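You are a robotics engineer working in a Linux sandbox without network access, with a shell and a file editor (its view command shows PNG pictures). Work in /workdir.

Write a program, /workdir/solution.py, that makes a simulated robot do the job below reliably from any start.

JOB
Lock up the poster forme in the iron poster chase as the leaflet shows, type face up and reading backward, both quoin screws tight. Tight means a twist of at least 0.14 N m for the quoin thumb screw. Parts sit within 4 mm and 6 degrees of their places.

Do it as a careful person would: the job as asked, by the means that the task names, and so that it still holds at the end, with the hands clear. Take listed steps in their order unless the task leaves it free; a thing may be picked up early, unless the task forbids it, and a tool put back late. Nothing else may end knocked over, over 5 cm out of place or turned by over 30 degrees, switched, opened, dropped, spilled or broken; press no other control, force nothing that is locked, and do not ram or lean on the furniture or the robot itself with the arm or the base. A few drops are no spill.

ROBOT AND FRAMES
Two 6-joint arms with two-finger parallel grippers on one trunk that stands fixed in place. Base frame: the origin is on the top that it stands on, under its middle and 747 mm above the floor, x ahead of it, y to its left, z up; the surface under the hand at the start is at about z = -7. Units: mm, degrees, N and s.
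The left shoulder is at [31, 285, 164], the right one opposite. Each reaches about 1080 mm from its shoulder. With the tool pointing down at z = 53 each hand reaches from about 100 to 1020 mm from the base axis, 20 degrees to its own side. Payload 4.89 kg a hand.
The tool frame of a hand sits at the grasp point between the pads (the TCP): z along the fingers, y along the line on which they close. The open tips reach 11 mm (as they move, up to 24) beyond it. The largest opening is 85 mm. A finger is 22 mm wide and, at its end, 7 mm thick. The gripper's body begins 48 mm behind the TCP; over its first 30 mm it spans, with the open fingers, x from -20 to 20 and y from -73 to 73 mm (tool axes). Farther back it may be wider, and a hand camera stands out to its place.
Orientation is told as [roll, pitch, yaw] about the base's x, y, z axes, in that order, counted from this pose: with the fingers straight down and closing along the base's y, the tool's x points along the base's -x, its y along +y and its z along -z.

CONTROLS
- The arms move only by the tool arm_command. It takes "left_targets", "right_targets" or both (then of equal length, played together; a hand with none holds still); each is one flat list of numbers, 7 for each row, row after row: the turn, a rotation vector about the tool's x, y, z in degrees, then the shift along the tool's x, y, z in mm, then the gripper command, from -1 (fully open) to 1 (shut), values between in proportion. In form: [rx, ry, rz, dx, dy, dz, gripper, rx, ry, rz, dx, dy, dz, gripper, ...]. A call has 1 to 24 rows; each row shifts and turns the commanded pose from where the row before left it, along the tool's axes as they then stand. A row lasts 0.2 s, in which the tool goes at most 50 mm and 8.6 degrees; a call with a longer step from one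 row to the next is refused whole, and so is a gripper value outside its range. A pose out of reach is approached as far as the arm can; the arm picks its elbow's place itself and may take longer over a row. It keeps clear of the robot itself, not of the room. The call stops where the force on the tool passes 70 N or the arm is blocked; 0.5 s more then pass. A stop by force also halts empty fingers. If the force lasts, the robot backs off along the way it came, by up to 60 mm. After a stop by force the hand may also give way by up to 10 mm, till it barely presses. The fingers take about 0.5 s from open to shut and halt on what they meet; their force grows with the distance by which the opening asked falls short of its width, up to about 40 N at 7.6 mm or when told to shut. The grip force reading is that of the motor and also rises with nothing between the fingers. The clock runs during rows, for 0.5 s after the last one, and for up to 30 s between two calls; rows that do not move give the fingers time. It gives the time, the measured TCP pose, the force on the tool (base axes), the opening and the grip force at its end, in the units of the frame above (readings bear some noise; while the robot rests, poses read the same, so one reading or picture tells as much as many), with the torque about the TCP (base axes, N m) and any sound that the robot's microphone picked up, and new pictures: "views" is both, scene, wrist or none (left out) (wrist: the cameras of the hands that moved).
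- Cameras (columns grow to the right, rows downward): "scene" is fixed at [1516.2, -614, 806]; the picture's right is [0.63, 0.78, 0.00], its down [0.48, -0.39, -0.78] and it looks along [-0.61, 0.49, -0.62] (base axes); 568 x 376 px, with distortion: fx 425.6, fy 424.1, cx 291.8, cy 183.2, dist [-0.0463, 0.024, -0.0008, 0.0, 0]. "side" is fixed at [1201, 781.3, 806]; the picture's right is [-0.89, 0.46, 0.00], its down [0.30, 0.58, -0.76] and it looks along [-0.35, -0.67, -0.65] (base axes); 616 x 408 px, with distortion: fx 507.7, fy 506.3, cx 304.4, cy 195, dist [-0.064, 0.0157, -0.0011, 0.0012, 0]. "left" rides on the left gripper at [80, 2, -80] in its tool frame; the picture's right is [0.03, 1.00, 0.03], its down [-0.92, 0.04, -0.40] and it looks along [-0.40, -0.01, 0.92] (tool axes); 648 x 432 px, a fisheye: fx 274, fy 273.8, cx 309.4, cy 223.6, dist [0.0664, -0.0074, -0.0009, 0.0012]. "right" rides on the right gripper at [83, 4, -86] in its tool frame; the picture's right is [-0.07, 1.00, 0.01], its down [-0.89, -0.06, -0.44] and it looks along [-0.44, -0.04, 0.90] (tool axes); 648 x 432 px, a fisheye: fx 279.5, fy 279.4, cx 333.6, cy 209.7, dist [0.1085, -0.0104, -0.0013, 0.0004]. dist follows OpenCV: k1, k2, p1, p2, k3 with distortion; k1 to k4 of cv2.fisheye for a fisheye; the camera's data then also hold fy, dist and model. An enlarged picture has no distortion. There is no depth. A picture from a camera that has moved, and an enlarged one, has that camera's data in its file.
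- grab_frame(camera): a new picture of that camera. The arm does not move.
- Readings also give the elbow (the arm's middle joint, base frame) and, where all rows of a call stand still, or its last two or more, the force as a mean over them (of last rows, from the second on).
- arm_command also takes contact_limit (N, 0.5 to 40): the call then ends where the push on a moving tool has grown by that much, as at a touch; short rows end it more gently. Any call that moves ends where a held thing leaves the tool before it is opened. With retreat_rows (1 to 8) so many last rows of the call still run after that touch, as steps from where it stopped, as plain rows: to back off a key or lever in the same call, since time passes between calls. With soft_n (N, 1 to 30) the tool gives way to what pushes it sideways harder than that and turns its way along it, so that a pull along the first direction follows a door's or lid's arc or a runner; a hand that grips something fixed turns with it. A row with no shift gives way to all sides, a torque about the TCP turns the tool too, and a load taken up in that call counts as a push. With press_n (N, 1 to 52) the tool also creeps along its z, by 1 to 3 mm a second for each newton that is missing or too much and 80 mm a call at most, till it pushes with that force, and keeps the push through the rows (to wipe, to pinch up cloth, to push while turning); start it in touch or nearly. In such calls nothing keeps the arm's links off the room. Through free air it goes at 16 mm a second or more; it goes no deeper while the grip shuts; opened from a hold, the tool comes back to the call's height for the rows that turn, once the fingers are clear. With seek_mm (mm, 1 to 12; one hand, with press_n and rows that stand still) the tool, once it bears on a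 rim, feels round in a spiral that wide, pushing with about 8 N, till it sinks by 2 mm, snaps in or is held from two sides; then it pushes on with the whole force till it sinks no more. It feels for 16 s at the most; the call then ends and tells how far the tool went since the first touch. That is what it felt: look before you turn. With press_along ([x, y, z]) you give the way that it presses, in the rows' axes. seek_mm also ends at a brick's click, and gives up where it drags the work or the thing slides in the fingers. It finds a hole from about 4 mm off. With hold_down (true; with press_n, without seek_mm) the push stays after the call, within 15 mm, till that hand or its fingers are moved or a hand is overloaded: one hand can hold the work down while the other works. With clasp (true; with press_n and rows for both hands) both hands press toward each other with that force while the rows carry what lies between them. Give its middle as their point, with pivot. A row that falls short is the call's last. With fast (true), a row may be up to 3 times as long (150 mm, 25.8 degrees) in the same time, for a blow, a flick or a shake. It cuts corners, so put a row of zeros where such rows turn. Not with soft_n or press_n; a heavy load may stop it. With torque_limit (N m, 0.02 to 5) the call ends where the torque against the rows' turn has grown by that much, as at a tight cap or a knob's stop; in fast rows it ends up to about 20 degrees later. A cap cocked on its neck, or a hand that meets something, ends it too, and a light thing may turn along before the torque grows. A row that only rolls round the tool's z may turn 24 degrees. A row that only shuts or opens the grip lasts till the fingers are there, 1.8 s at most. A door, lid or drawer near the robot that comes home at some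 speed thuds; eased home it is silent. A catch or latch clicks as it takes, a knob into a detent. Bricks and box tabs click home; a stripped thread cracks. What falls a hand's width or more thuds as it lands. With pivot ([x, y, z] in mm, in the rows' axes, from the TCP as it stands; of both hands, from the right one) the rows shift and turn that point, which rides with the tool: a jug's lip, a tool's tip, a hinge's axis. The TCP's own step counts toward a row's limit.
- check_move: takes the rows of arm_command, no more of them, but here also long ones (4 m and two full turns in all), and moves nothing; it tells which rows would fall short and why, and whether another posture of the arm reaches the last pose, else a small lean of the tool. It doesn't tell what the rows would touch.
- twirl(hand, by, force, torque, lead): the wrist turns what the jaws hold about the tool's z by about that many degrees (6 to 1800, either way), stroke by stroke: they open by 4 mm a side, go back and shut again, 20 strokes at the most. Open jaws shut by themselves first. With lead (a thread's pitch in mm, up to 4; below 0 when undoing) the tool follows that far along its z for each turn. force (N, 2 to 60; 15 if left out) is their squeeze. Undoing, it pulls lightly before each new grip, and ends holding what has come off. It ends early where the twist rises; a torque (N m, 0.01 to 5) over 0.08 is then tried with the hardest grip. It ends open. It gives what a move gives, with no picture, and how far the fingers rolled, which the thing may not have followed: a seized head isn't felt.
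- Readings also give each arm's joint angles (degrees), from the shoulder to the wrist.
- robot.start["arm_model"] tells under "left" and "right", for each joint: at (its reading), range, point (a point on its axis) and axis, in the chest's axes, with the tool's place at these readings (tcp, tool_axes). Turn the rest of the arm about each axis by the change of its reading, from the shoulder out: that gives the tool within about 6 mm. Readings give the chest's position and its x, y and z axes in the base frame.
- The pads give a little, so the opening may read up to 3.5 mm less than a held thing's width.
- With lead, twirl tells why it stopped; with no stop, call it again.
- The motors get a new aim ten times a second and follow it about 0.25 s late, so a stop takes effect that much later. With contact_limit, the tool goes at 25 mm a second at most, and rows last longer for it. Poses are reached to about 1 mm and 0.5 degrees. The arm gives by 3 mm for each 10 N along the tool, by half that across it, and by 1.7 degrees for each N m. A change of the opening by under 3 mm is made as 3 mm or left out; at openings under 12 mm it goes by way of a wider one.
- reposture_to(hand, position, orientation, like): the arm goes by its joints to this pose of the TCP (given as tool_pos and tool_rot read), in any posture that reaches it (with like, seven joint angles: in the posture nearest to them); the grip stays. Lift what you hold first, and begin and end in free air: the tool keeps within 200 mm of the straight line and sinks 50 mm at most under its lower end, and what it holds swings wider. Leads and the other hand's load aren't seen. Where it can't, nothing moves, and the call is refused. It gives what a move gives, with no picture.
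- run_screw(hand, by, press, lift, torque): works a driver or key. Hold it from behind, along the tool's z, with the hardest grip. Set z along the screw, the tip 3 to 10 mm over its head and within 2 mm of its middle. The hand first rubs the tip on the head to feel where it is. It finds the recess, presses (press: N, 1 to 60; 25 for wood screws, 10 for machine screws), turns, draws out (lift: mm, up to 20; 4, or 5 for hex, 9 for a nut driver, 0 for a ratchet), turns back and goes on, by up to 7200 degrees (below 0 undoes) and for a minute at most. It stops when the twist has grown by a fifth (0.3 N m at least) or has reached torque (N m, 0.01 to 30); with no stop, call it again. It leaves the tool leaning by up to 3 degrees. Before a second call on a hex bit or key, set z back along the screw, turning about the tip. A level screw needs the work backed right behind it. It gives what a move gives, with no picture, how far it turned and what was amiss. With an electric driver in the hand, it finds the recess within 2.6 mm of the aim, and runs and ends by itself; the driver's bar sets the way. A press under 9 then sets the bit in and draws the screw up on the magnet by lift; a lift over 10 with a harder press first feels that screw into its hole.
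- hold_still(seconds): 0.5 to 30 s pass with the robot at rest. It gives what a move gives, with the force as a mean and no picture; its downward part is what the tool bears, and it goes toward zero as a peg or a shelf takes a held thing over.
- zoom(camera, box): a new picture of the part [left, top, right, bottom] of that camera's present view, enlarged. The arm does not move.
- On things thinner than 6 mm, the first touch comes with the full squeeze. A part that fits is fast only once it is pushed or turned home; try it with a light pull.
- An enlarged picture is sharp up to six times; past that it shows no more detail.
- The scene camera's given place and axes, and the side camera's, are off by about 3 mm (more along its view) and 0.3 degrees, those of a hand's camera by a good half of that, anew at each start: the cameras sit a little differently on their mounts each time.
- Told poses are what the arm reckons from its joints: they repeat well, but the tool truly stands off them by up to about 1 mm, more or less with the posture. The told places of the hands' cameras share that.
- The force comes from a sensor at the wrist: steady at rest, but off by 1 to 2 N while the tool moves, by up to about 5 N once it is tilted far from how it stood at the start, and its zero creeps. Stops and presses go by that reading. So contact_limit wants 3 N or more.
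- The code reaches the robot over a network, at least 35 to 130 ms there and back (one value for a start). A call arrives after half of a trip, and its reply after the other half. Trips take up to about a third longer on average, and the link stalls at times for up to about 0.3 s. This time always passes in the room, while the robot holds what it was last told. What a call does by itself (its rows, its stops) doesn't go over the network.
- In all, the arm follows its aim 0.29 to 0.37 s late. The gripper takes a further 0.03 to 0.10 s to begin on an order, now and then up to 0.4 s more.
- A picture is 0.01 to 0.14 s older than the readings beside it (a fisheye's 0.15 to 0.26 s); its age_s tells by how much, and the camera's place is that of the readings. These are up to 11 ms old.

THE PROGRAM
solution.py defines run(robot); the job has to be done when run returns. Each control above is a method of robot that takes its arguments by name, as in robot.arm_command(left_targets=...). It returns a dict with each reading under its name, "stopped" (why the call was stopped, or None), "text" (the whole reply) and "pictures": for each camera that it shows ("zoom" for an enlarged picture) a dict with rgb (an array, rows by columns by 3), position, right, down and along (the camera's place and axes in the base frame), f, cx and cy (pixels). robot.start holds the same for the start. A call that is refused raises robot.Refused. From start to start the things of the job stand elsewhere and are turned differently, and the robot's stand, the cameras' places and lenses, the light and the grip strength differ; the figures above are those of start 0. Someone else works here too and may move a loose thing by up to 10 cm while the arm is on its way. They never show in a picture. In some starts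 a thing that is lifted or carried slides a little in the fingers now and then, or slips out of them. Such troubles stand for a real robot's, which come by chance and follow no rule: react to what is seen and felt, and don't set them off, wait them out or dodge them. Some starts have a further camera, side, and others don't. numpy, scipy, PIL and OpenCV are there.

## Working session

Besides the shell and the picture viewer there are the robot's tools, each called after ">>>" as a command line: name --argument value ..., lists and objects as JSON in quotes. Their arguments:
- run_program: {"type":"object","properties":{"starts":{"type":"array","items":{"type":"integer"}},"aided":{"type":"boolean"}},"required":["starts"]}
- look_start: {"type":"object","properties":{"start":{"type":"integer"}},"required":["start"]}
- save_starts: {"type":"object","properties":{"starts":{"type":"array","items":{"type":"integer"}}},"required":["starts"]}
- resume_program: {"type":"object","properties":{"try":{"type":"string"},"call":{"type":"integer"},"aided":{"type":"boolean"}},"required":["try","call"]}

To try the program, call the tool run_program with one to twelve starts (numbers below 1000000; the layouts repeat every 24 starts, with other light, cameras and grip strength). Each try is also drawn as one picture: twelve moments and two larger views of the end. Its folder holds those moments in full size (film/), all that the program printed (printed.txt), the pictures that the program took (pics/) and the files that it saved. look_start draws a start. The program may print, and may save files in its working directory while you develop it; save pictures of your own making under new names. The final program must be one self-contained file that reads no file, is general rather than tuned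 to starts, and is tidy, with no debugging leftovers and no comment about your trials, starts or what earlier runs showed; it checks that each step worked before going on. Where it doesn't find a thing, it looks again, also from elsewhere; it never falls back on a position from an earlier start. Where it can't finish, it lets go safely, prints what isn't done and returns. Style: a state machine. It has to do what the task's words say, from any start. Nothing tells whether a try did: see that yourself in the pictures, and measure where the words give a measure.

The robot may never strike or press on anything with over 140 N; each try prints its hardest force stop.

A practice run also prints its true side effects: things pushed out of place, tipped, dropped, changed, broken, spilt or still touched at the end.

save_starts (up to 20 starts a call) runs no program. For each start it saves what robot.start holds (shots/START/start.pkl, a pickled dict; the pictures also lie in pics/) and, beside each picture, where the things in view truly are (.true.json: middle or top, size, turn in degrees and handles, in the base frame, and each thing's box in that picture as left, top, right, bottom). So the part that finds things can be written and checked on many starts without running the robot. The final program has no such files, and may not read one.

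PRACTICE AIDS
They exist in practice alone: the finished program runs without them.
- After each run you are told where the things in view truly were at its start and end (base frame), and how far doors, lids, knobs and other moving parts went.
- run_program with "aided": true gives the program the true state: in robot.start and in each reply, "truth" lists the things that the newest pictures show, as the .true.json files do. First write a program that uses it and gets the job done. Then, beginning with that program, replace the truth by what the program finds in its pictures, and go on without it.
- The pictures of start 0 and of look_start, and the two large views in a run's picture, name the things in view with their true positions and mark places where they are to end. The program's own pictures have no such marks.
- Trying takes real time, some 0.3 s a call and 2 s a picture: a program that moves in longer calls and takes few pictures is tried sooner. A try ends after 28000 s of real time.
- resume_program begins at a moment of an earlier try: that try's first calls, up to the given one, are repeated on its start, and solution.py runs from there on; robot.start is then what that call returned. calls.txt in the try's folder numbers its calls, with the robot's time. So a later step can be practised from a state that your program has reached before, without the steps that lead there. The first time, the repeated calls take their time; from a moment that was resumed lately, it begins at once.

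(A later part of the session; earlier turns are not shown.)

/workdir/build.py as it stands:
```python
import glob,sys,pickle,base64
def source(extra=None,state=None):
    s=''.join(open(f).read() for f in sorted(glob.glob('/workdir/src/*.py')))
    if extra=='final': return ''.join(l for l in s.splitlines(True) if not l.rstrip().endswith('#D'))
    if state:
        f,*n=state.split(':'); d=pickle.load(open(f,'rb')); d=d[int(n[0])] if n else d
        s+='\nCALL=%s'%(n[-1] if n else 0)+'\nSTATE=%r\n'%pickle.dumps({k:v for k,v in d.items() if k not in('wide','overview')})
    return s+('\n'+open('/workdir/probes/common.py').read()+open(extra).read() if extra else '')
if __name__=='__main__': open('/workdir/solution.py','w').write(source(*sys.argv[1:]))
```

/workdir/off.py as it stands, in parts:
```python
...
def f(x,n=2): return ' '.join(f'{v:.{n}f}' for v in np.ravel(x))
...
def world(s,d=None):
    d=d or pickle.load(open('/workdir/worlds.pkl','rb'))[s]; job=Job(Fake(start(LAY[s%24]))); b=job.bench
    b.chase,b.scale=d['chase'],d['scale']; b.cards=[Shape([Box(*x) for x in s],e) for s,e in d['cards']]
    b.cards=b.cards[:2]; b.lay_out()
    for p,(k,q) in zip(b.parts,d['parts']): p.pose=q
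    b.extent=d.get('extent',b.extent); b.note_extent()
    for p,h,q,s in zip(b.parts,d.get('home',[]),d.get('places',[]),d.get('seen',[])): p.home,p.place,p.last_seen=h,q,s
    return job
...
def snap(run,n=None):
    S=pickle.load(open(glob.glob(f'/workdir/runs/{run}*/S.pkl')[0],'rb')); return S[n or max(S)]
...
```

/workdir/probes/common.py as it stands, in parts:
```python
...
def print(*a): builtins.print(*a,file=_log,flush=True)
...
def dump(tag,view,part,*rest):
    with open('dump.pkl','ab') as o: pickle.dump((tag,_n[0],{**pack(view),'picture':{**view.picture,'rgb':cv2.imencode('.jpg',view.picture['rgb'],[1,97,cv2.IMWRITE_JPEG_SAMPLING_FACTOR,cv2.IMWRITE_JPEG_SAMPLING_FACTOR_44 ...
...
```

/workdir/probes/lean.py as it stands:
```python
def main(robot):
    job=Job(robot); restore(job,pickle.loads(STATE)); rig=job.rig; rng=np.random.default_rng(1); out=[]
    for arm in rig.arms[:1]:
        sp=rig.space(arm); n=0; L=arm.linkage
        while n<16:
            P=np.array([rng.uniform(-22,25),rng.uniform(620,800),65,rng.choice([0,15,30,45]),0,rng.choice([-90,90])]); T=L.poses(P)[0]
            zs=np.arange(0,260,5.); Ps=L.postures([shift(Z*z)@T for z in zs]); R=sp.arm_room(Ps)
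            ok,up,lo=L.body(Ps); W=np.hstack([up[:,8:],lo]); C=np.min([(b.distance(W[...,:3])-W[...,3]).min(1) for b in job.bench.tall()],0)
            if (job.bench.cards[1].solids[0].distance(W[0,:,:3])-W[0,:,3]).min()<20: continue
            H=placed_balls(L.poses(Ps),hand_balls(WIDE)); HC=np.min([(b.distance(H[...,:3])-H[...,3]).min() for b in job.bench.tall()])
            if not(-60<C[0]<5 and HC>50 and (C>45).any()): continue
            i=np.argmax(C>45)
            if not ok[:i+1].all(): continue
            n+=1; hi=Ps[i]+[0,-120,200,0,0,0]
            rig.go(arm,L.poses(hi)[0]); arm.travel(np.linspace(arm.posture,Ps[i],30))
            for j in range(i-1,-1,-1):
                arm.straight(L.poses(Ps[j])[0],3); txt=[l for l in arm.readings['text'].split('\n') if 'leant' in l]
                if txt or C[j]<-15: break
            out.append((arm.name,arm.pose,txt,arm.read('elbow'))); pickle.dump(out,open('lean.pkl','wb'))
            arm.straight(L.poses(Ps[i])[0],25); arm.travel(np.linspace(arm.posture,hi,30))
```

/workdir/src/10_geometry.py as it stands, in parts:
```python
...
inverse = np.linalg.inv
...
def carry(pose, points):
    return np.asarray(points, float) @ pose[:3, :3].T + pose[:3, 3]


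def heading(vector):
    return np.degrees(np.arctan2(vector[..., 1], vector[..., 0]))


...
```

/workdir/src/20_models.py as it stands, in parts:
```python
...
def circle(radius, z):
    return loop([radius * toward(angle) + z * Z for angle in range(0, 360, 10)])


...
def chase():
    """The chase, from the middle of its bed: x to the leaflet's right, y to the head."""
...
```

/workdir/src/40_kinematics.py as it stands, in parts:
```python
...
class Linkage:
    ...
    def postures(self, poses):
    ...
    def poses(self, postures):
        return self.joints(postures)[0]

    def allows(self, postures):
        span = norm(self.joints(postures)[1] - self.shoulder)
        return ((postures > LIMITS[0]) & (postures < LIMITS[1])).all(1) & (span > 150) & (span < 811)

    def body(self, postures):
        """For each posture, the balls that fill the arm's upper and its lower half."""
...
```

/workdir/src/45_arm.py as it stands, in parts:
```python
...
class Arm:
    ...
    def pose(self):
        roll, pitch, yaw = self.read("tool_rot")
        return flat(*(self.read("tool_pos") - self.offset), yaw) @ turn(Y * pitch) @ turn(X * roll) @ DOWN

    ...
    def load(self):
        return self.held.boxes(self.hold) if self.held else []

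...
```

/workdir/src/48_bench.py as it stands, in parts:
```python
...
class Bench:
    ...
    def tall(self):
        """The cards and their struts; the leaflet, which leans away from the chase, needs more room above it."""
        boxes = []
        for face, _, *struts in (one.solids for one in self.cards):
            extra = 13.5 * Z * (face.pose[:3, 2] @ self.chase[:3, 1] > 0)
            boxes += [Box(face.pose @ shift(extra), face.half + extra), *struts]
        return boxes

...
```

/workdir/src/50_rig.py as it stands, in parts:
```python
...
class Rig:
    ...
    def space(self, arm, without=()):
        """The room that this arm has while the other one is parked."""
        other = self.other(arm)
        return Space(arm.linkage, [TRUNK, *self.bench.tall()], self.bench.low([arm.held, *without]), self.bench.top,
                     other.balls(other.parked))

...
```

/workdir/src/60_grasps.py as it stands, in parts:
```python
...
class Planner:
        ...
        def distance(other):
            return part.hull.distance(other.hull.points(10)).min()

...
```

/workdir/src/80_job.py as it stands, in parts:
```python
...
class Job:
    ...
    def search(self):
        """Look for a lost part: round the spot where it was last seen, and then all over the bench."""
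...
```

>>> run_program --starts '[72,74,75,76,77,78,79,80,83,84,85,86]'

```text
start 72: the program ran to its end; ended at 787 s after 425 calls; force stops 0; side effects: none; picture: runs/026_start72/film.png
truly, at the start (base frame, mm): poster letter p middle [978.0, 9.0, 5.0], turned -169.0 degrees; poster letter r middle [1035.0, -88.0, 5.0], turned -88.0 degrees; poster letter i middle [1070.0, -278.0, 5.0], turned -137.0 degrees; poster letter n middle [797.0, -385.0, 5.0], turned 136.0 degrees; poster letter t middle [814.0, -306.0, 5.0], turned -156.0 degrees; poster letter s middle [717.0, -246.0, 5.0], turned -169.0 degrees; poster letter a middle [882.0, -384.0, 5.0], turned 33.0 degrees; poster letter l middle [749.0, -311.0, 5.0], turned -66.0 degrees; poster letter e middle [889.0, -196.0, 5.0], turned 155.0 degrees; beech furniture stick middle [864.0, 286.0, 2.0], turned 176.0 degrees; beech furniture stick middle [680.0, 167.0, 2.0], turned -79.0 degrees; brass rule middle [911.0, 153.0, 5.0], turned -2.0 degrees; red side stick middle [782.0, 174.0, 2.0], turned -79.0 degrees; steel quoin middle [731.0, 226.0, 6.0], turned -74.0 degrees; steel quoin middle [788.0, -524.0, 6.0], turned -110.0 degrees; quoin thumb screw middle [654.0, 497.0, 7.0], turned 153.0 degrees
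truly, at the end (base frame, mm): poster letter p middle [978.0, 9.0, 5.0], turned -169.0 degrees; poster letter r middle [1035.0, -88.0, 5.0], turned -88.0 degrees; poster letter i middle [928.0, -226.0, 2.0], turned 40.0 degrees; poster letter n middle [746.0, -95.0, 18.0], turned 96.0 degrees; poster letter t middle [750.0, -127.0, 18.0], turned 96.0 degrees; poster letter s middle [717.0, -246.0, 5.0], turned -169.0 degrees; poster letter a middle [939.0, -438.0, 5.0], turned 32.0 degrees; poster letter l middle [749.0, -311.0, 5.0], turned -66.0 degrees; poster letter e middle [889.0, -196.0, 5.0], turned 155.0 degrees; beech furniture stick middle [708.0, -73.0, 14.0], turned 96.0 degrees; beech furniture stick middle [680.0, 167.0, 2.0], turned -79.0 degrees; brass rule middle [911.0, 153.0, 5.0], turned -2.0 degrees; red side stick middle [797.0, -412.0, 2.0], turned -24.0 degrees; steel quoin middle [731.0, 226.0, 6.0], turned -74.0 degrees; steel quoin middle [788.0, -524.0, 6.0], turned -110.0 degrees; quoin thumb screw middle [654.0, 497.0, 7.0], turned 153.0 degrees
Not done: the letter I is not in its place {2: 1, 3: 10}

start 74: the program ran to its end; ended at 1686 s after 876 calls; force stops 0; side effects: none; picture: runs/026_start74/film.png
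truly, at the start (base frame, mm): poster letter p middle [919.0, -460.0, 2.0], turned -78.0 degrees; poster letter r middle [779.0, -505.0, 2.0], turned -166.0 degrees; poster letter i middle [664.0, -564.0, 2.0], turned -118.0 degrees; poster letter n middle [704.0, -283.0, 2.0], turned -73.0 degrees; poster letter t middle [916.0, -389.0, 2.0], turned 76.0 degrees; poster letter s middle [996.0, -302.0, 2.0], turned -68.0 degrees; poster letter a middle [788.0, -289.0, 2.0], turned -99.0 degrees; poster letter l middle [661.0, -473.0, 2.0], turned -54.0 degrees; poster letter e middle [727.0, -402.0, 2.0], turned -48.0 degrees; beech furniture stick middle [812.0, 118.0, -1.0], turned -94.0 degrees; beech furniture stick middle [769.0, 105.0, -1.0], turned 84.0 degrees; brass rule middle [892.0, 117.0, 2.0], turned 89.0 degrees; red side stick middle [713.0, 147.0, -1.0], turned 77.0 degrees; steel quoin middle [990.0, -43.0, 3.0], turned 90.0 degrees; steel quoin middle [779.0, -617.0, 3.0], turned -159.0 degrees; quoin thumb screw middle [956.0, 384.0, 4.0], turned 51.0 degrees
truly, at the end (base frame, mm): poster letter p middle [745.0, -84.0, 15.0], turned 83.0 degrees; poster letter r middle [741.0, -116.0, 15.0], turned 83.0 degrees; poster letter i middle [738.0, -140.0, 15.0], turned -97.0 degrees; poster letter n middle [735.0, -165.0, 15.0], turned 83.0 degrees; poster letter t middle [731.0, -197.0, 15.0], turned 83.0 degrees; poster letter s middle [808.0, -95.0, 15.0], turned 83.0 degrees; poster letter a middle [803.0, -133.0, 15.0], turned 83.0 degrees; poster letter l middle [799.0, -169.0, 15.0], turned 83.0 degrees; poster letter e middle [795.0, -202.0, 15.0], turned 83.0 degrees; beech furniture stick middle [704.0, -136.0, 11.0], turned -97.0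 degrees; beech furniture stick middle [836.0, -152.0, 11.0], turned -97.0 degrees; brass rule middle [770.0, -144.0, 15.0], turned 83.0 degrees; red side stick middle [791.0, -65.0, 11.0], turned 173.0 degrees; steel quoin middle [791.0, -45.0, 15.0], turned -8.0 degrees; steel quoin middle [856.0, -154.0, 15.0], turned -98.0 degrees; quoin thumb screw middle [856.0, -154.0, 27.0], turned 65.0 degrees
locked {2: 1}

start 75: the program ran to its end; ended at 3534 s after 2591 calls; force stops 0; side effects: none; picture: runs/026_start75/film.png
truly, at the start (base frame, mm): poster letter p middle [905.0, -445.0, 9.0], turned 137.0 degrees; poster letter r middle [696.0, -293.0, 9.0], turned -7.0 degrees; poster letter i middle [815.0, -258.0, 9.0], turned 97.0 degrees; poster letter n middle [954.0, -318.0, 9.0], turned -137.0 degrees; poster letter t middle [800.0, -472.0, 9.0], turned -17.0 degrees; poster letter s middle [678.0, -369.0, 9.0], turned -63.0 degrees; poster letter a middle [974.0, -159.0, 9.0], turned -81.0 degrees; poster letter l middle [776.0, -321.0, 9.0], turned 5.0 degrees; poster letter e middle [983.0, -467.0, 9.0], turned -13.0 degrees; beech furniture stick middle [886.0, 147.0, 5.0], turned 90.0 degrees; beech furniture stick middle [998.0, 333.0, 5.0], turned 6.0 degrees; brass rule middle [834.0, 142.0, 9.0], turned 84.0 degrees; red side stick middle [762.0, 121.0, 5.0], turned -83.0 degrees; steel quoin middle [1041.0, -40.0, 9.0], turned 83.0 degrees; steel quoin middle [784.0, -593.0, 9.0], turned -37.0 degrees; quoin thumb screw middle [841.0, 390.0, 11.0], turned 126.0 degrees
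truly, at the end (base frame, mm): poster letter p middle [751.0, -71.0, 21.0], turned 83.0 degrees; poster letter r middle [747.0, -101.0, 21.0], turned 83.0 degrees; poster letter i middle [745.0, -125.0, 21.0], turned -97.0 degrees; poster letter n middle [742.0, -149.0, 21.0], turned 83.0 degrees; poster letter t middle [738.0, -179.0, 21.0], turned 83.0 degrees; poster letter s middle [811.0, -81.0, 21.0], turned 83.0 degrees; poster letter a middle [807.0, -117.0, 21.0], turned 83.0 degrees; poster letter l middle [803.0, -152.0, 21.0], turned 83.0 degrees; poster letter e middle [799.0, -184.0, 21.0], turned 83.0 degrees; beech furniture stick middle [838.0, -135.0, 17.0], turned 83.0 degrees; beech furniture stick middle [712.0, -121.0, 17.0], turned -97.0 degrees; brass rule middle [775.0, -128.0, 21.0], turned 83.0 degrees; red side stick middle [795.0, -52.0, 17.0], turned 174.0 degrees; steel quoin middle [797.0, -33.0, 21.0], turned 174.0 degrees; steel quoin middle [858.0, -137.0, 21.0], turned 84.0 degrees; quoin thumb screw middle [755.0, 77.0, 7.0], turned -120.0 degrees
Not done: the screw is not in its place {15: 2}

start 76: the program ran to its end; ended at 1657 s after 880 calls; force stops 0; side effects: none; picture: runs/026_start76/film.png
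truly, at the start (base frame, mm): poster letter p middle [647.0, -447.0, 2.0], turned -139.0 degrees; poster letter r middle [916.0, -357.0, 2.0], turned 9.0 degrees; poster letter i middle [997.0, -376.0, 2.0], turned 48.0 degrees; poster letter n middle [932.0, -49.0, 2.0], turned -152.0 degrees; poster letter t middle [799.0, -350.0, 2.0], turned -91.0 degrees; poster letter s middle [738.0, -449.0, 2.0], turned 9.0 degrees; poster letter a middle [940.0, -226.0, 2.0], turned 7.0 degrees; poster letter l middle [1054.0, -251.0, 2.0], turned -172.0 degrees; poster letter e middle [707.0, -357.0, 2.0], turned 131.0 degrees; beech furniture stick middle [865.0, 426.0, -1.0], turned -7.0 degrees; beech furniture stick middle [733.0, 161.0, -1.0], turned 86.0 degrees; brass rule middle [826.0, 146.0, 2.0], turned 83.0 degrees; red side stick middle [689.0, 176.0, -1.0], turned 82.0 degrees; steel quoin middle [958.0, 154.0, 3.0], turned 156.0 degrees; steel quoin middle [809.0, -573.0, 3.0], turned 128.0 degrees; quoin thumb screw middle [777.0, 178.0, 4.0], turned 68.0 degrees
truly, at the end (base frame, mm): poster letter p middle [716.0, -54.0, 15.0], turned 86.0 degrees; poster letter r middle [714.0, -86.0, 15.0], turned 86.0 degrees; poster letter i middle [712.0, -111.0, 15.0], turned 86.0 degrees; poster letter n middle [710.0, -137.0, 15.0], turned 86.0 degrees; poster letter t middle [708.0, -169.0, 15.0], turned 86.0 degrees; poster letter s middle [781.0, -61.0, 15.0], turned 86.0 degrees; poster letter a middle [778.0, -100.0, 15.0], turned 86.0 degrees; poster letter l middle [775.0, -137.0, 15.0], turned 86.0 degrees; poster letter e middle [773.0, -172.0, 15.0], turned 86.0 degrees; beech furniture stick middle [812.0, -118.0, 11.0], turned 86.0 degrees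; beech furniture stick middle [677.0, -108.0, 11.0], turned -94.0 degrees; brass rule middle [744.0, -113.0, 15.0], turned -94.0 degrees; red side stick middle [762.0, -31.0, 11.0], turned 176.0 degrees; steel quoin middle [765.0, -11.0, 15.0], turned 175.0 degrees; steel quoin middle [833.0, -119.0, 15.0], turned -95.0 degrees; quoin thumb screw middle [833.0, -119.0, 28.0], turned 84.0 degrees
locked {7: 1}

start 77: the program ran to its end; ended at 1865 s after 1004 calls; force stops 0; side effects: none; picture: runs/026_start77/film.png
truly, at the start (base frame, mm): poster letter p middle [810.0, -160.0, 10.0], turned -97.0 degrees; poster letter r middle [704.0, -161.0, 10.0], turned 113.0 degrees; poster letter i middle [666.0, -444.0, 10.0], turned -52.0 degrees; poster letter n middle [961.0, -356.0, 10.0], turned 173.0 degrees; poster letter t middle [860.0, -223.0, 10.0], turned -159.0 degrees; poster letter s middle [927.0, -132.0, 10.0], turned -97.0 degrees; poster letter a middle [1054.0, -65.0, 10.0], turned 14.0 degrees; poster letter l middle [891.0, -469.0, 10.0], turned 83.0 degrees; poster letter e middle [977.0, 10.0, 10.0], turned -116.0 degrees; beech furniture stick middle [900.0, 278.0, 6.0], turned 88.0 degrees; beech furniture stick middle [798.0, 190.0, 6.0], turned 3.0 degrees; brass rule middle [729.0, 295.0, 10.0], turned 93.0 degrees; red side stick middle [694.0, 284.0, 6.0], turned 89.0 degrees; steel quoin middle [992.0, 215.0, 10.0], turned -160.0 degrees; steel quoin middle [804.0, -375.0, 10.0], turned 30.0 degrees; quoin thumb screw middle [896.0, 529.0, 11.0], turned -56.0 degrees
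truly, at the end (base frame, mm): poster letter p middle [742.0, 60.0, 21.0], turned 89.0 degrees; poster letter r middle [741.0, 31.0, 21.0], turned 89.0 degrees; poster letter i middle [741.0, 8.0, 21.0], turned 89.0 degrees; poster letter n middle [741.0, -16.0, 21.0], turned 89.0 degrees; poster letter t middle [741.0, -46.0, 21.0], turned 89.0 degrees; poster letter s middle [801.0, 58.0, 21.0], turned 89.0 degrees; poster letter a middle [801.0, 22.0, 21.0], turned 89.0 degrees; poster letter l middle [801.0, -12.0, 21.0], turned 89.0 degrees; poster letter e middle [800.0, -44.0, 21.0], turned 89.0 degrees; beech furniture stick middle [833.0, 7.0, 18.0], turned -91.0 degrees; beech furniture stick middle [709.0, 8.0, 18.0], turned -90.0 degrees; brass rule middle [771.0, 8.0, 21.0], turned -91.0 degrees; red side stick middle [782.0, 84.0, 18.0], turned -1.0 degrees; steel quoin middle [786.0, 102.0, 21.0], turned 179.0 degrees; steel quoin middle [936.0, -75.0, 10.0], turned 112.0 degrees; quoin thumb screw middle [936.0, -75.0, 21.0], turned -43.0 degrees
Not done: the screw is not in its place {9: 1, 14: 10}

start 78: the program ran to its end; ended at 1145 s after 726 calls; force stops 0; side effects: none; picture: runs/026_start78/film.png
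truly, at the start (base frame, mm): poster letter p middle [663.0, -458.0, 2.0], turned -123.0 degrees; poster letter r middle [974.0, 11.0, 2.0], turned -100.0 degrees; poster letter i middle [683.0, -180.0, 2.0], turned 137.0 degrees; poster letter n middle [920.0, -300.0, 2.0], turned 72.0 degrees; poster letter t middle [857.0, -155.0, 2.0], turned -111.0 degrees; poster letter s middle [679.0, -327.0, 2.0], turned -150.0 degrees; poster letter a middle [765.0, -157.0, 2.0], turned -136.0 degrees; poster letter l middle [753.0, -431.0, 2.0], turned -121.0 degrees; poster letter e middle [943.0, -137.0, 2.0], turned 99.0 degrees; beech furniture stick middle [817.0, 297.0, -2.0], turned 83.0 degrees; beech furniture stick middle [742.0, 300.0, -2.0], turned 71.0 degrees; brass rule middle [950.0, 136.0, 2.0], turned 40.0 degrees; red side stick middle [668.0, 278.0, -2.0], turned 86.0 degrees; steel quoin middle [995.0, 323.0, 2.0], turned -148.0 degrees; steel quoin middle [820.0, -388.0, 2.0], turned 86.0 degrees; quoin thumb screw middle [955.0, 420.0, 3.0], turned 143.0 degrees
truly, at the end (base frame, mm): poster letter p middle [718.0, 86.0, 13.0], turned 88.0 degrees; poster letter r middle [717.0, 56.0, 13.0], turned 88.0 degrees; poster letter i middle [717.0, 33.0, 13.0], turned -92.0 degrees; poster letter n middle [716.0, 9.0, 13.0], turned 88.0 degrees; poster letter t middle [715.0, -21.0, 13.0], turned 88.0 degrees; poster letter s middle [778.0, 82.0, 13.0], turned 88.0 degrees; poster letter a middle [777.0, 46.0, 13.0], turned 88.0 degrees; poster letter l middle [776.0, 11.0, 13.0], turned 88.0 degrees; poster letter e middle [775.0, -20.0, 13.0], turned 88.0 degrees; beech furniture stick middle [684.0, 34.0, 10.0], turned 88.0 degrees; beech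 furniture stick middle [809.0, 32.0, 10.0], turned -92.0 degrees; brass rule middle [747.0, 32.0, 13.0], turned -92.0 degrees; red side stick middle [760.0, 117.0, 10.0], turned -6.0 degrees; steel quoin middle [959.0, 294.0, 2.0], turned -152.0 degrees; steel quoin middle [820.0, -388.0, 2.0], turned 86.0 degrees; quoin thumb screw middle [955.0, 420.0, 3.0], turned 143.0 degrees
Not done: the side stick is not in its place {2: 1, 11: 4, 12: 10}

start 79: the program ran to its end; ended at 970 s after 571 calls; force stops 0; side effects: none; picture: runs/026_start79/film.png
truly, at the start (base frame, mm): poster letter p middle [968.0, -447.0, 3.0], turned 77.0 degrees; poster letter r middle [892.0, -274.0, 3.0], turned 71.0 degrees; poster letter i middle [940.0, -205.0, 3.0], turned 146.0 degrees; poster letter n middle [795.0, -358.0, 3.0], turned -83.0 degrees; poster letter t middle [756.0, -434.0, 3.0], turned -68.0 degrees; poster letter s middle [733.0, -304.0, 3.0], turned 141.0 degrees; poster letter a middle [853.0, -526.0, 3.0], turned 74.0 degrees; poster letter l middle [974.0, -358.0, 3.0], turned -88.0 degrees; poster letter e middle [901.0, -380.0, 3.0], turned -95.0 degrees; beech furniture stick middle [971.0, 286.0, -1.0], turned -156.0 degrees; beech furniture stick middle [722.0, -510.0, -1.0], turned -16.0 degrees; brass rule middle [849.0, 136.0, 3.0], turned -82.0 degrees; red side stick middle [864.0, 431.0, -1.0], turned 165.0 degrees; steel quoin middle [1052.0, -31.0, 3.0], turned 27.0 degrees; steel quoin middle [707.0, 149.0, 3.0], turned 92.0 degrees; quoin thumb screw middle [908.0, 224.0, 4.0], turned -166.0 degrees
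truly, at the end (base frame, mm): poster letter p middle [751.0, -50.0, 14.0], turned 86.0 degrees; poster letter r middle [749.0, -79.0, 14.0], turned 86.0 degrees; poster letter i middle [747.0, -101.0, 14.0], turned -94.0 degrees; poster letter n middle [745.0, -125.0, 14.0], turned 86.0 degrees; poster letter t middle [743.0, -154.0, 14.0], turned 86.0 degrees; poster letter s middle [810.0, -56.0, 14.0], turned 86.0 degrees; poster letter a middle [807.0, -92.0, 14.0], turned 86.0 degrees; poster letter l middle [806.0, -126.0, 14.0], turned 86.0 degrees; poster letter e middle [803.0, -157.0, 14.0], turned 86.0 degrees; beech furniture stick middle [815.0, -89.0, 33.0], turned 101.0 degrees; beech furniture stick middle [716.0, -98.0, 11.0], turned 86.0 degrees; brass rule middle [777.0, -103.0, 14.0], turned -94.0 degrees; red side stick middle [864.0, 431.0, -1.0], turned 165.0 degrees; steel quoin middle [1091.0, -173.0, 3.0], turned 15.0 degrees; steel quoin middle [707.0, 149.0, 3.0], turned 92.0 degrees; quoin thumb screw middle [908.0, 224.0, 4.0], turned -166.0 degrees
Not done: the beech stick is not in its place {11: 12}

start 80: the program ran to its end; ended at 1187 s after 692 calls; force stops 0; side effects: none; picture: runs/026_start80/film.png
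truly, at the start (base frame, mm): poster letter p middle [949.0, -258.0, 5.0], turned 172.0 degrees; poster letter r middle [715.0, -261.0, 5.0], turned 31.0 degrees; poster letter i middle [813.0, -298.0, 5.0], turned -108.0 degrees; poster letter n middle [952.0, 9.0, 5.0], turned 62.0 degrees; poster letter t middle [1020.0, -399.0, 5.0], turned 84.0 degrees; poster letter s middle [1009.0, -181.0, 5.0], turned 135.0 degrees; poster letter a middle [790.0, -235.0, 5.0], turned 157.0 degrees; poster letter l middle [875.0, -359.0, 5.0], turned 96.0 degrees; poster letter e middle [713.0, -396.0, 5.0], turned -179.0 degrees; beech furniture stick middle [757.0, 209.0, 1.0], turned -99.0 degrees; beech furniture stick middle [803.0, 231.0, 1.0], turned 93.0 degrees; brass rule middle [874.0, -509.0, 5.0], turned 169.0 degrees; red side stick middle [686.0, 190.0, 1.0], turned 101.0 degrees; steel quoin middle [986.0, 186.0, 5.0], turned 151.0 degrees; steel quoin middle [967.0, 321.0, 5.0], turned 32.0 degrees; quoin thumb screw middle [765.0, 482.0, 7.0], turned -37.0 degrees
truly, at the end (base frame, mm): poster letter p middle [735.0, 10.0, 16.0], turned 92.0 degrees; poster letter r middle [737.0, -20.0, 16.0], turned 92.0 degrees; poster letter i middle [737.0, -43.0, 16.0], turned -88.0 degrees; poster letter n middle [738.0, -67.0, 16.0], turned 92.0 degrees; poster letter t middle [739.0, -96.0, 16.0], turned 92.0 degrees; poster letter s middle [796.0, 10.0, 16.0], turned 90.0 degrees; poster letter a middle [797.0, -27.0, 16.0], turned 92.0 degrees; poster letter l middle [798.0, -61.0, 16.0], turned 92.0 degrees; poster letter e middle [799.0, -92.0, 16.0], turned 92.0 degrees; beech furniture stick middle [871.0, 281.0, 17.0], turned -178.0 degrees;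 beech furniture stick middle [705.0, -43.0, 13.0], turned -88.0 degrees; brass rule middle [767.0, -41.0, 16.0], turned -88.0 degrees; red side stick middle [686.0, 190.0, 1.0], turned 101.0 degrees; steel quoin middle [870.0, 256.0, 5.0], turned 150.0 degrees; steel quoin middle [967.0, 321.0, 5.0], turned 32.0 degrees; quoin thumb screw middle [765.0, 482.0, 7.0], turned -37.0 degrees
Not done: the beech stick is not in its place {2: 1, 11: 10}

start 83: the program ran to its end; ended at 182 s after 78 calls; force stops 0; side effects: none; picture: runs/026_start83/film.png
truly, at the start (base frame, mm): poster letter p middle [683.0, -612.0, 2.0], turned 57.0 degrees; poster letter r middle [849.0, -420.0, 2.0], turned 150.0 degrees; poster letter i middle [1073.0, -326.0, 2.0], turned -16.0 degrees; poster letter n middle [748.0, -485.0, 2.0], turned 90.0 degrees; poster letter t middle [819.0, -314.0, 2.0], turned 170.0 degrees; poster letter s middle [952.0, -126.0, 2.0], turned -137.0 degrees; poster letter a middle [943.0, -360.0, 2.0], turned 74.0 degrees; poster letter l middle [985.0, -197.0, 2.0], turned 78.0 degrees; poster letter e middle [734.0, -380.0, 2.0], turned 144.0 degrees; beech furniture stick middle [920.0, 368.0, -1.0], turned -126.0 degrees; beech furniture stick middle [957.0, 56.0, -1.0], turned -160.0 degrees; brass rule middle [797.0, 117.0, 2.0], turned 89.0 degrees; red side stick middle [737.0, 248.0, -1.0], turned -84.0 degrees; steel quoin middle [946.0, 179.0, 3.0], turned -24.0 degrees; steel quoin middle [871.0, -531.0, 3.0], turned 173.0 degrees; quoin thumb screw middle [743.0, 84.0, 4.0], turned 124.0 degrees
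truly, at the end (base frame, mm): poster letter p middle [683.0, -612.0, 2.0], turned 57.0 degrees; poster letter r middle [849.0, -420.0, 2.0], turned 150.0 degrees; poster letter i middle [1073.0, -326.0, 2.0], turned -16.0 degrees; poster letter n middle [748.0, -485.0, 2.0], turned 90.0 degrees; poster letter t middle [819.0, -314.0, 2.0], turned 170.0 degrees; poster letter s middle [952.0, -126.0, 2.0], turned -137.0 degrees; poster letter a middle [943.0, -360.0, 2.0], turned 74.0 degrees; poster letter l middle [985.0, -197.0, 2.0], turned 78.0 degrees; poster letter e middle [734.0, -380.0, 2.0], turned 144.0 degrees; beech furniture stick middle [921.0, 273.0, -1.0], turned 178.0 degrees; beech furniture stick middle [957.0, 56.0, -1.0], turned -160.0 degrees; brass rule middle [797.0, 117.0, 2.0], turned 89.0 degrees; red side stick middle [737.0, 248.0, -1.0], turned -84.0 degrees; steel quoin middle [946.0, 179.0, 3.0], turned -24.0 degrees; steel quoin middle [871.0, -531.0, 3.0], turned 173.0 degrees; quoin thumb screw middle [743.0, 84.0, 4.0], turned 124.0 degrees
Not done: the beech stick is not in its place {0: 10}

start 84: the program ran to its end; ended at 2009 s after 1001 calls; force stops 0; side effects: none; picture: runs/026_start84/film.png
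truly, at the start (base frame, mm): poster letter p middle [682.0, -136.0, 5.0], turned -136.0 degrees; poster letter r middle [966.0, -192.0, 5.0], turned 152.0 degrees; poster letter i middle [769.0, -133.0, 5.0], turned 114.0 degrees; poster letter n middle [861.0, -150.0, 5.0], turned -114.0 degrees; poster letter t middle [953.0, 109.0, 5.0], turned -97.0 degrees; poster letter s middle [757.0, -335.0, 5.0], turned 77.0 degrees; poster letter a middle [685.0, -328.0, 5.0], turned -164.0 degrees; poster letter l middle [780.0, -238.0, 5.0], turned 35.0 degrees; poster letter e middle [1046.0, -246.0, 5.0], turned 8.0 degrees; beech furniture stick middle [814.0, 558.0, 1.0], turned -10.0 degrees; beech furniture stick middle [771.0, 250.0, 1.0], turned 29.0 degrees; brass rule middle [952.0, 12.0, 5.0], turned 123.0 degrees; red side stick middle [727.0, -470.0, 1.0], turned 141.0 degrees; steel quoin middle [970.0, 270.0, 5.0], turned -107.0 degrees; steel quoin middle [690.0, 277.0, 5.0], turned 75.0 degrees; quoin thumb screw middle [692.0, 421.0, 6.0], turned 94.0 degrees
truly, at the end (base frame, mm): poster letter p middle [728.0, 57.0, 17.0], turned 88.0 degrees; poster letter r middle [727.0, 26.0, 17.0], turned 88.0 degrees; poster letter i middle [726.0, 1.0, 17.0], turned -92.0 degrees; poster letter n middle [725.0, -24.0, 17.0], turned 88.0 degrees; poster letter t middle [724.0, -56.0, 17.0], turned 88.0 degrees; poster letter s middle [791.0, 53.0, 17.0], turned 88.0 degrees; poster letter a middle [790.0, 15.0, 17.0], turned 88.0 degrees; poster letter l middle [789.0, -22.0, 17.0], turned 88.0 degrees; poster letter e middle [788.0, -56.0, 17.0], turned 88.0 degrees; beech furniture stick middle [691.0, 2.0, 13.0], turned -92.0 degrees; beech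 furniture stick middle [824.0, -2.0, 13.0], turned 88.0 degrees; brass rule middle [758.0, 0.0, 17.0], turned 88.0 degrees; red side stick middle [772.0, 81.0, 13.0], turned -2.0 degrees; steel quoin middle [844.0, -3.0, 17.0], turned -93.0 degrees; steel quoin middle [771.0, 100.0, 17.0], turned -3.0 degrees; quoin thumb screw middle [844.0, -3.0, 29.0], turned -21.0 degrees
locked {11: 1, 13: 1, 14: 1, 15: 1}

start 85: the program ran to its end; ended at 1104 s after 658 calls; force stops 0; side effects: none; picture: runs/026_start85/film.png
truly, at the start (base frame, mm): poster letter p middle [855.0, -563.0, 7.0], turned 129.0 degrees; poster letter r middle [741.0, -281.0, 7.0], turned 124.0 degrees; poster letter i middle [672.0, -278.0, 7.0], turned 166.0 degrees; poster letter n middle [880.0, -357.0, 7.0], turned 96.0 degrees; poster letter t middle [952.0, -412.0, 7.0], turned -13.0 degrees; poster letter s middle [814.0, -236.0, 7.0], turned -6.0 degrees; poster letter a middle [951.0, -171.0, 7.0], turned -148.0 degrees; poster letter l middle [923.0, -285.0, 7.0], turned -49.0 degrees; poster letter e middle [973.0, -66.0, 7.0], turned -44.0 degrees; beech furniture stick middle [702.0, 409.0, 4.0], turned -93.0 degrees; beech furniture stick middle [698.0, 212.0, 4.0], turned 102.0 degrees; brass rule middle [932.0, 432.0, 7.0], turned -76.0 degrees; red side stick middle [1028.0, 105.0, 4.0], turned -70.0 degrees; steel quoin middle [874.0, 214.0, 8.0], turned 88.0 degrees; steel quoin middle [773.0, -433.0, 8.0], turned -170.0 degrees; quoin thumb screw middle [741.0, 104.0, 9.0], turned -145.0 degrees
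truly, at the end (base frame, mm): poster letter p middle [735.0, 2.0, 19.0], turned 91.0 degrees; poster letter r middle [736.0, -29.0, 19.0], turned 91.0 degrees; poster letter i middle [737.0, -53.0, 19.0], turned 91.0 degrees; poster letter n middle [737.0, -77.0, 19.0], turned 91.0 degrees; poster letter t middle [738.0, -108.0, 19.0], turned 91.0 degrees; poster letter s middle [797.0, 2.0, 19.0], turned 91.0 degrees; poster letter a middle [798.0, -36.0, 19.0], turned 91.0 degrees; poster letter l middle [799.0, -72.0, 19.0], turned 91.0 degrees; poster letter e middle [800.0, -105.0, 19.0], turned 91.0 degrees; beech furniture stick middle [704.0, -53.0, 16.0], turned -89.0 degrees; beech furniture stick middle [832.0, -48.0, 16.0], turned -89.0 degrees; brass rule middle [767.0, -50.0, 19.0], turned 91.0 degrees; red side stick middle [1028.0, 105.0, 4.0], turned -70.0 degrees; steel quoin middle [901.0, 334.0, 8.0], turned -163.0 degrees; steel quoin middle [773.0, -433.0, 8.0], turned -170.0 degrees; quoin thumb screw middle [741.0, 104.0, 9.0], turned -145.0 degrees
Not done: the side stick is not in its place {0: 1, 2: 1, 7: 1, 12: 10}

start 86: the program ran to its end; ended at 672 s after 379 calls; force stops 0; side effects: none; picture: runs/026_start86/film.png
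truly, at the start (base frame, mm): poster letter p middle [661.0, -225.0, 7.0], turned -35.0 degrees; poster letter r middle [760.0, -462.0, 7.0], turned -154.0 degrees; poster letter i middle [836.0, -372.0, 7.0], turned -48.0 degrees; poster letter n middle [732.0, -253.0, 7.0], turned -18.0 degrees; poster letter t middle [828.0, -231.0, 7.0], turned -31.0 degrees; poster letter s middle [954.0, -60.0, 7.0], turned 92.0 degrees; poster letter a middle [694.0, -326.0, 7.0], turned 79.0 degrees; poster letter l middle [837.0, -508.0, 7.0], turned 38.0 degrees; poster letter e middle [1002.0, -202.0, 7.0], turned -43.0 degrees; beech furniture stick middle [941.0, 42.0, 3.0], turned -58.0 degrees; beech furniture stick middle [701.0, 419.0, 3.0], turned 50.0 degrees; brass rule middle [787.0, 206.0, 7.0], turned 119.0 degrees; red side stick middle [709.0, 187.0, 3.0], turned -87.0 degrees; steel quoin middle [982.0, 162.0, 7.0], turned 0.0 degrees; steel quoin middle [679.0, -506.0, 7.0], turned 91.0 degrees; quoin thumb screw middle [665.0, 308.0, 9.0], turned -171.0 degrees
truly, at the end (base frame, mm): poster letter p middle [713.0, -15.0, 19.0], turned 89.0 degrees; poster letter r middle [712.0, -46.0, 19.0], turned 88.0 degrees; poster letter i middle [712.0, -70.0, 19.0], turned 88.0 degrees; poster letter n middle [713.0, -95.0, 19.0], turned 88.0 degrees; poster letter t middle [712.0, -125.0, 19.0], turned 88.0 degrees; poster letter s middle [954.0, -60.0, 7.0], turned 92.0 degrees; poster letter a middle [694.0, -326.0, 7.0], turned 79.0 degrees; poster letter l middle [837.0, -508.0, 7.0], turned 38.0 degrees; poster letter e middle [1002.0, -202.0, 7.0], turned -43.0 degrees; beech furniture stick middle [941.0, 42.0, 3.0], turned -58.0 degrees; beech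 furniture stick middle [678.0, -68.0, 15.0], turned 88.0 degrees; brass rule middle [811.0, 155.0, 7.0], turned -137.0 degrees; red side stick middle [709.0, 187.0, 3.0], turned -87.0 degrees; steel quoin middle [982.0, 162.0, 7.0], turned 0.0 degrees; steel quoin middle [679.0, -506.0, 7.0], turned 91.0 degrees; quoin thumb screw middle [665.0, 308.0, 9.0], turned -171.0 degrees
Not done: the rule is not in its place {0: 3, 6: 10}
```

```bash
cd /workdir; cat > sb.sh <<'E'
for d in runs/$1*; do echo "== $d"; awk '/^\[/{n=$1} /Setback|!!/{ if ($0 !~ /fingers rolled|first touch/) {s=$0; sub(/^ +/,"",s); sub(/Setback: the /,"",s); sub(/; the commanded.*/,"",s); if (s==p) c++; else {if (c) printf " x%d", c+1; printf "%s%s %s", (p?"\n":""), n, substr(s,1,150); c=0}; p=s}} END{if (c) printf " x%d", c+1; print ""}' $d/log.txt; done
E
bash sb.sh 026
```

```text
== runs/026_start72
[149] letter N lies the other way round.
[323] jaws did not shut on the letter I. x2
[346] Setback: there is no room round the letter I. x2
[356] jaws did not shut on the letter I. x2
[378] Setback: there is no room round the letter I. x3
[412] jaws did not shut on the letter I.
== runs/026_start74
[122] letter N lies the other way round.
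[597] !! 603 the left forearm leant on something, up to 6 N
[597] !! 604 the left forearm leant on something, up to 7 N
[597] !! 605 the left forearm leant on something, up to 6 N
[597] !! 606 the left forearm leant on something, up to 6 N
== runs/026_start75
[794] !! 813 left hand out of reach, approached as far as the arm can: row 18 (row 18: joint 3 at its end (1 is at the shoulder); short by 5.0 mm and 0.0 de
[794] !! 814 the left forearm leant on something, up to 61 N
[794] Setback: something is in the way of the screw.
[814] !! 815 left hand out of reach, approached as far as the arm can: row 2 (row 2: joint 3 at its end (1 is at the shoulder); short by 11.0 mm and 0.0 deg
[814] !! 816 the left forearm leant on something, up to 40 N
[830] screw is not where it was.
== runs/026_start76
[386] letter E is not where it was.
== runs/026_start77
[546] letter A is not where it was.
[911] Setback: something is in the way of the screw. x10
== runs/026_start78
[141] letter N lies the other way round.
[625] !! 630 the left forearm leant on something, up to 27 N
[625] fingers met something beside the beech stick.
[630] !! 631 the left forearm leant on something, up to 27 N
[631] !! 638 the left forearm leant on something, up to 27 N
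[631] fingers met something beside the beech stick.
[638] !! 639 the left forearm leant on something, up to 28 N
[639] Setback: there is no room round the beech stick. x2
[698] side stick is not where it was.
[722] Setback: there is no room to push the side stick. x9
== runs/026_start79
[567] quoin is out of reach. x3
== runs/026_start80
[287] letter N lies the other way round.
[685] Setback: there is nowhere to put the beech stick down. x10
== runs/026_start83
[51] Setback: something is in the way of the beech stick.
[69] Setback: there is nowhere to put the beech stick down. x9
== runs/026_start84
[56] !! 76 the left forearm leant on something, up to 20 N
[56] !! 77 the left forearm leant on something, up to 17 N
[56] !! 84 the left forearm leant on something, up to 12 N
[56] !! 85 the left forearm leant on something, up to 13 N
[56] !! 91 the left forearm leant on something, up to 12 N
[56] !! 92 the left forearm leant on something, up to 25 N stopped in row 7 (left hand): the force on the tool changed by as much as was asked
[56] !! 93 the left forearm leant on something, up to 14 N
[56] !! 94 the left forearm leant on something, up to 12 N stopped in row 11 (left hand): the force on the tool changed by as much as was asked
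[56] !! 95 the left forearm leant on something, up to 4 N
[430] !! 440 the left forearm leant on something, up to 20 N
[430] !! 441 the left forearm leant on something, up to 20 N
[430] !! 442 the left forearm leant on something, up to 6 N
[695] !! 702 the left forearm leant on something, up to 5 N
[695] !! 703 the left forearm leant on something, up to 6 N
[695] !! 704 the left forearm leant on something, up to 7 N
[695] !! 705 the left forearm leant on something, up to 4 N stopped in row 3 (left hand): the held thing left the tool
[695] beech stick has slipped out of the jaws.
[802] !! 811 stopped in row 3 (left hand): the held thing left the tool
[802] quoin has slipped out of the jaws.
[873] !! 884 stopped in row 9 (left hand): the held thing left the tool
[873] quoin has slipped out of the jaws.
[893] fingers met something beside the screw.
== runs/026_start85
[51] !! 63 stopped in row 5 (left hand): the held thing left the tool
[51] beech stick has slipped out of the jaws.
[155] letter N lies the other way round.
[412] letter E is not where it was.
[653] Setback: no hand can take the side stick. x10
== runs/026_start86
[0] Setback: a card may be out of sight. x2
[67] !! 79 the left forearm leant on something, up to 79 N stopped in row 23 (left hand): the arm was blocked (forearm on something outside)
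[67] left arm was stopped: stopped in row 23 (left hand): the arm was blocked (forearm on something outside)
[79] !! 80 the left forearm leant on something, up to 14 N
[341] !! 343 the right forearm leant on something, up to 68 N stopped in row 20 (right hand): the arm was blocked (forearm on something outside)
[341] right arm was stopped: stopped in row 20 (right hand): the arm was blocked (forearm on something outside)
[343] !! 344 the right forearm leant on something, up to 77 N stopped in row 10 (right hand): the arm was blocked (forearm on something outside)
[343] right arm was stopped: stopped in row 10 (right hand): the arm was blocked (forearm on something outside)
[344] !! 345 the right forearm leant on something, up to 80 N stopped in row 4 (right hand): the arm was blocked (forearm on something outside)
[344] right arm was stopped: stopped in row 4 (right hand): the arm was blocked (forearm on something outside)
[345] !! 346 the right forearm leant on something, up to 72 N stopped in row 5 (right hand): the arm was blocked (forearm on something outside)
[345] right arm was stopped: stopped in row 5 (right hand): the arm was blocked (forearm on something outside)
[346] !! 347 the right forearm leant on something, up to 60 N
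[368] !! 370 the right forearm leant on something, up to 68 N stopped in row 20 (right hand): the arm was blocked (forearm on something outside)
[368] right arm was stopped: stopped in row 20 (right hand): the arm was blocked (forearm on something outside)
[370] !! 371 the right forearm leant on something, up to 73 N stopped in row 10 (right hand): the arm was blocked (forearm on something outside)
[370] right arm was stopped: stopped in row 10 (right hand): the arm was blocked (forearm on something outside)
[371] !! 372 the right forearm leant on something, up to 81 N stopped in row 4 (right hand): the arm was blocked (forearm on something outside)
[371] right arm was stopped: stopped in row 4 (right hand): the arm was blocked (forearm on something outside)
[372] !! 373 the right forearm leant on something, up to 79 N stopped in row 3 (right hand): the arm was blocked (forearm on something outside)
[372] right arm was stopped: stopped in row 3 (right hand): the arm was blocked (forearm on something outside)
[373] !! 374 the right forearm leant on something, up to 79 N stopped in row 4 (right hand): the arm was blocked (forearm on something outside)
[373] right arm was stopped: stopped in row 4 (right hand): the arm was blocked (forearm on something outside)
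[374] !! 375 the right forearm leant on something, up to 76 N stopped in row 7 (right hand): the arm was blocked (forearm on something outside)
[374] right arm was stopped: stopped in row 7 (right hand): the arm was blocked (forearm on something outside)
[375] !! 376 the right forearm leant on something, up to 70 N stopped in row 4 (right hand): the arm was blocked (forearm on something outside)
[375] !! 377 the right forearm leant on something, up to 50 N
```

```bash
cd /workdir && cat > t_lean.py <<'E'
from off import *
import re
W=pickle.load(open('worlds.pkl','rb'))
def cardtxt(b): return ' | '.join(f(np.r_[carry(c.solids[0].pose,-Z*c.solids[0].half[2]),heading(c.solids[1].pose[:,0]),c.solids[0].half[1]/210*100],1) for c in b.cards)
for d in sorted(glob.glob(f'runs/{sys.argv[1]}*')):
    s=int(d.split('start')[1]); job=world(s,snap(d[5:])); b=job.bench
    L=[l for l in open(d+'/calls2.txt') if 'leant' in l]
    print(s,f(b.scale,3),f(b.top,1),cardtxt(b)); 
    if L: print('   offline  ',cardtxt(world(s%24).bench))
    for l in L[:4]:
        w=l.split(); a=job.rig.arms[w[1]=='left']; P=np.array(w[7:13],float); sp=job.rig.space(a); up,lo=a.linkage.body(P[None])
        r=[(x.distance(lo[0,:,:3])-lo[0,:,3]) for x in sp.tall]; k=np.argmin([x.min() for x in r]); i=r[k].argmin()
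        print('   ',w[0],w[1],f(P,0),'room',f(r[k][i],1),'box',k,'ball',i,f(carry(inverse(sp.tall[k].pose),lo[0,i,:3]),0),re.search(r'up to (\d+)',l)[1])
E
OMP_NUM_THREADS=1 python t_lean.py 026
```

```text
72 1.034 -6.1 433.3 151.4 -2.5 6.5 102.6 | 666.6 -302.0 -2.5 -174.7 102.7
74 1.028 -9.3 493.8 150.1 -6.0 -6.9 95.5 | 619.1 -332.9 -6.0 170.0 95.8
   offline   492.3 151.0 -6.7 -6.8 96.0 | 618.9 -335.4 -6.7 170.2 96.0
    603 left 8 694 26 0 -0 59 room 12.4 box 1 ball 30 34 69 192 6
    604 left 8 695 26 -0 -0 59 room 13.3 box 1 ball 30 34 69 192 7
    605 left 8 695 26 0 -0 59 room 13.3 box 1 ball 30 34 69 192 6
    606 left 8 695 65 0 -0 59 room 37.2 box 1 ball 30 15 69 226 6
75 0.982 -1.7 503.7 164.7 1.7 -6.8 97.4 | 612.7 -313.4 1.7 173.8 97.0
   offline   496.4 166.8 0.9 -7.5 96.2 | 611.8 -315.6 0.9 173.2 96.6
    813 left 11 802 58 -21 10 -23 room -8.7 box 1 ball 12 -21 149 173 49
    814 left 12 803 55 -20 11 -24 room -13.4 box 1 ball 12 -18 138 169 61
    815 left 12 802 61 -20 11 -24 room -9.8 box 1 ball 12 -20 138 171 62
    816 left 0 777 63 -20 24 -49 room 47.6 box 1 ball 14 -30 268 202 40
76 1.050 -9.7 447.2 167.9 -6.1 -4.1 103.2 | 597.5 -331.3 -6.1 175.3 101.9
77 0.961 -1.2 461.3 267.8 2.1 -0.7 95.2 | 639.2 -170.0 2.1 178.0 95.4
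78 0.966 -9.9 617.2 -181.6 -6.2 178.3 104.9 | 433.1 299.9 -6.2 -1.5 105.4
   offline   618.0 -183.9 -5.6 178.4 105.4 | 437.5 304.6 -5.6 -1.9 104.2
    630 left -5 617 30 -16 7 -22 room 13.9 box 4 ball 20 6 168 214 27
    631 left -5 618 66 -17 7 -22 room 42.4 box 4 ball 20 -11 168 243 27
    638 left -5 615 30 -16 7 158 room 12.9 box 4 ball 20 5 168 214 27
    639 left -5 616 65 -17 7 157 room 41.0 box 4 ball 20 -12 168 241 28
79 0.945 -8.3 630.7 -317.7 -4.9 176.1 98.4 | 481.5 176.0 -4.8 -4.4 100.3
80 0.960 -6.3 649.0 -318.2 -2.7 -179.2 104.6 | 442.8 200.1 -2.7 1.9 104.0
83 0.971 -9.3 635.5 -369.2 -5.7 179.8 103.5 | 462.4 135.2 -5.8 -1.6 102.5
84 1.026 -7.6 612.5 -228.8 -4.1 178.6 100.5 | 451.6 264.3 -4.1 -1.9 100.7
   offline   449.9 269.2 -3.5 -1.7 101.5 | 616.6 -222.7 -3.5 178.9 101.9
    76 left 28 703 40 -8 -17 63 room 10.6 box 4 ball 19 -6 -145 204 20
    77 left 28 703 57 -8 -17 63 room 23.3 box 4 ball 27 22 -232 212 17
    84 left 28 705 40 -9 -18 62 room 10.9 box 4 ball 19 -4 -146 205 12
    85 left 28 705 58 -9 -18 62 room 25.3 box 4 ball 19 -13 -146 218 13
85 0.997 -4.9 638.5 -307.3 -1.3 -179.4 103.0 | 444.6 197.4 -1.2 1.1 103.4
86 0.991 -4.7 428.9 196.6 -1.0 -1.6 105.1
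   offline   614.5 -270.5 -0.9 179.4 105.7 | 430.4 198.4 -0.9 -2.0 105.7
    79 left 46 768 98 -25 -36 50 room 47.5 box 1 ball 18 -71 -270 178 79
    80 left -14 750 62 -44 -0 1 room 108.6 box 1 ball 10 -55 349 213 14
    343 right 29 785 87 9 -3 16 room 31.2 box 1 ball 30 45 -127 221 68
    344 right 29 787 93 10 -3 -38 room 34.1 box 1 ball 30 45 -126 225 77
```

```bash
cd /workdir && ls runs/*/calls2.txt | wc -l; head -3 runs/026_start84/calls.txt | cut -c1-200; cat > t_lean2.py <<'E'
from off import *
import re
im=np.full((700,1500,3),255,'u1'); rows=[]
for d in sorted(glob.glob('runs/*/calls2.txt')):
    d=d[:-11]; s=int(d.split('start')[1])
    try: job=world(s,snap(d[5:]))
    except Exception as e: continue
    b=job.bench
    if len(b.cards)<2: continue
    lines=[l for l in open(d+'/calls2.txt')]
    for n,l in enumerate(lines[:-1]):
        w=l.split()
        try: P=np.array(w[7:13],float); pos=np.array(w[3:6],float)
        except: continue
        a=job.rig.arms[w[1]=='left']
        if not a.linkage.allows(P[None])[0]: continue
        T=a.linkage.poses(P)[0]; T[:3,3]=pos; P=a.linkage.postures(T)[0]
        lo=a.linkage.body(P[None])[1][0]; touch='leant' in l and 'leant' in lines[n+1]
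        if 'leant' in l and not touch: continue
        best=None
        for c in b.cards:
            x=c.solids[0]; leaf=x.pose[:3,2]@b.chase[:3,1]>0
            r=x.distance(lo[:,:3]); 
            for part,sl in enumerate((slice(0,24),slice(24,30),slice(30,35))):
                i=sl.start+r[sl].argmin(); q=carry(inverse(x.pose),lo[i,:3]); top=carry(x.pose,[0,np.clip(q[1],-x.half[1],x.half[1]),x.half[2]])
                if r[i]<100: rows.append((d[5:],w[0],leaf,part,touch,r[i],*(lo[i,:3]-top),i,abs(q[1])-x.half[1]))
pickle.dump(rows,open('lean.pkl','wb'))
for leaf in (0,1):
  for part in range(3):
    o=np.array([250+500*part,300+350*leaf])
    for R in (40,50,60,70): cv2.circle(im,tuple(o),int(R*2.5),(200,200,200),1)
    cv2.line(im,tuple(o),tuple(o+[25 if leaf else -25,43]),(0,0,0),2); cv2.putText(im,f'leaf {leaf} part {part}',tuple(o+[-230,30]),0,.5,(0,0,0))
    for t in (0,1):
      for r in rows:
        if (r[2],r[3],r[4])==(leaf,part,t): cv2.circle(im,tuple(np.int32(o+2.5*np.array([r[6],-r[8]]))),3 if t else 2,(0,0,255) if t else (0,160,0) if r[10]<0 else (255,200,100),-1)
cv2.imwrite('v/a.png',im)
E
OMP_NUM_THREADS=1 python t_lean2.py
```

```text
21
1 1.7 s arm_command
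2 3.5 s arm_command
3 3.7 s grab_frame
```

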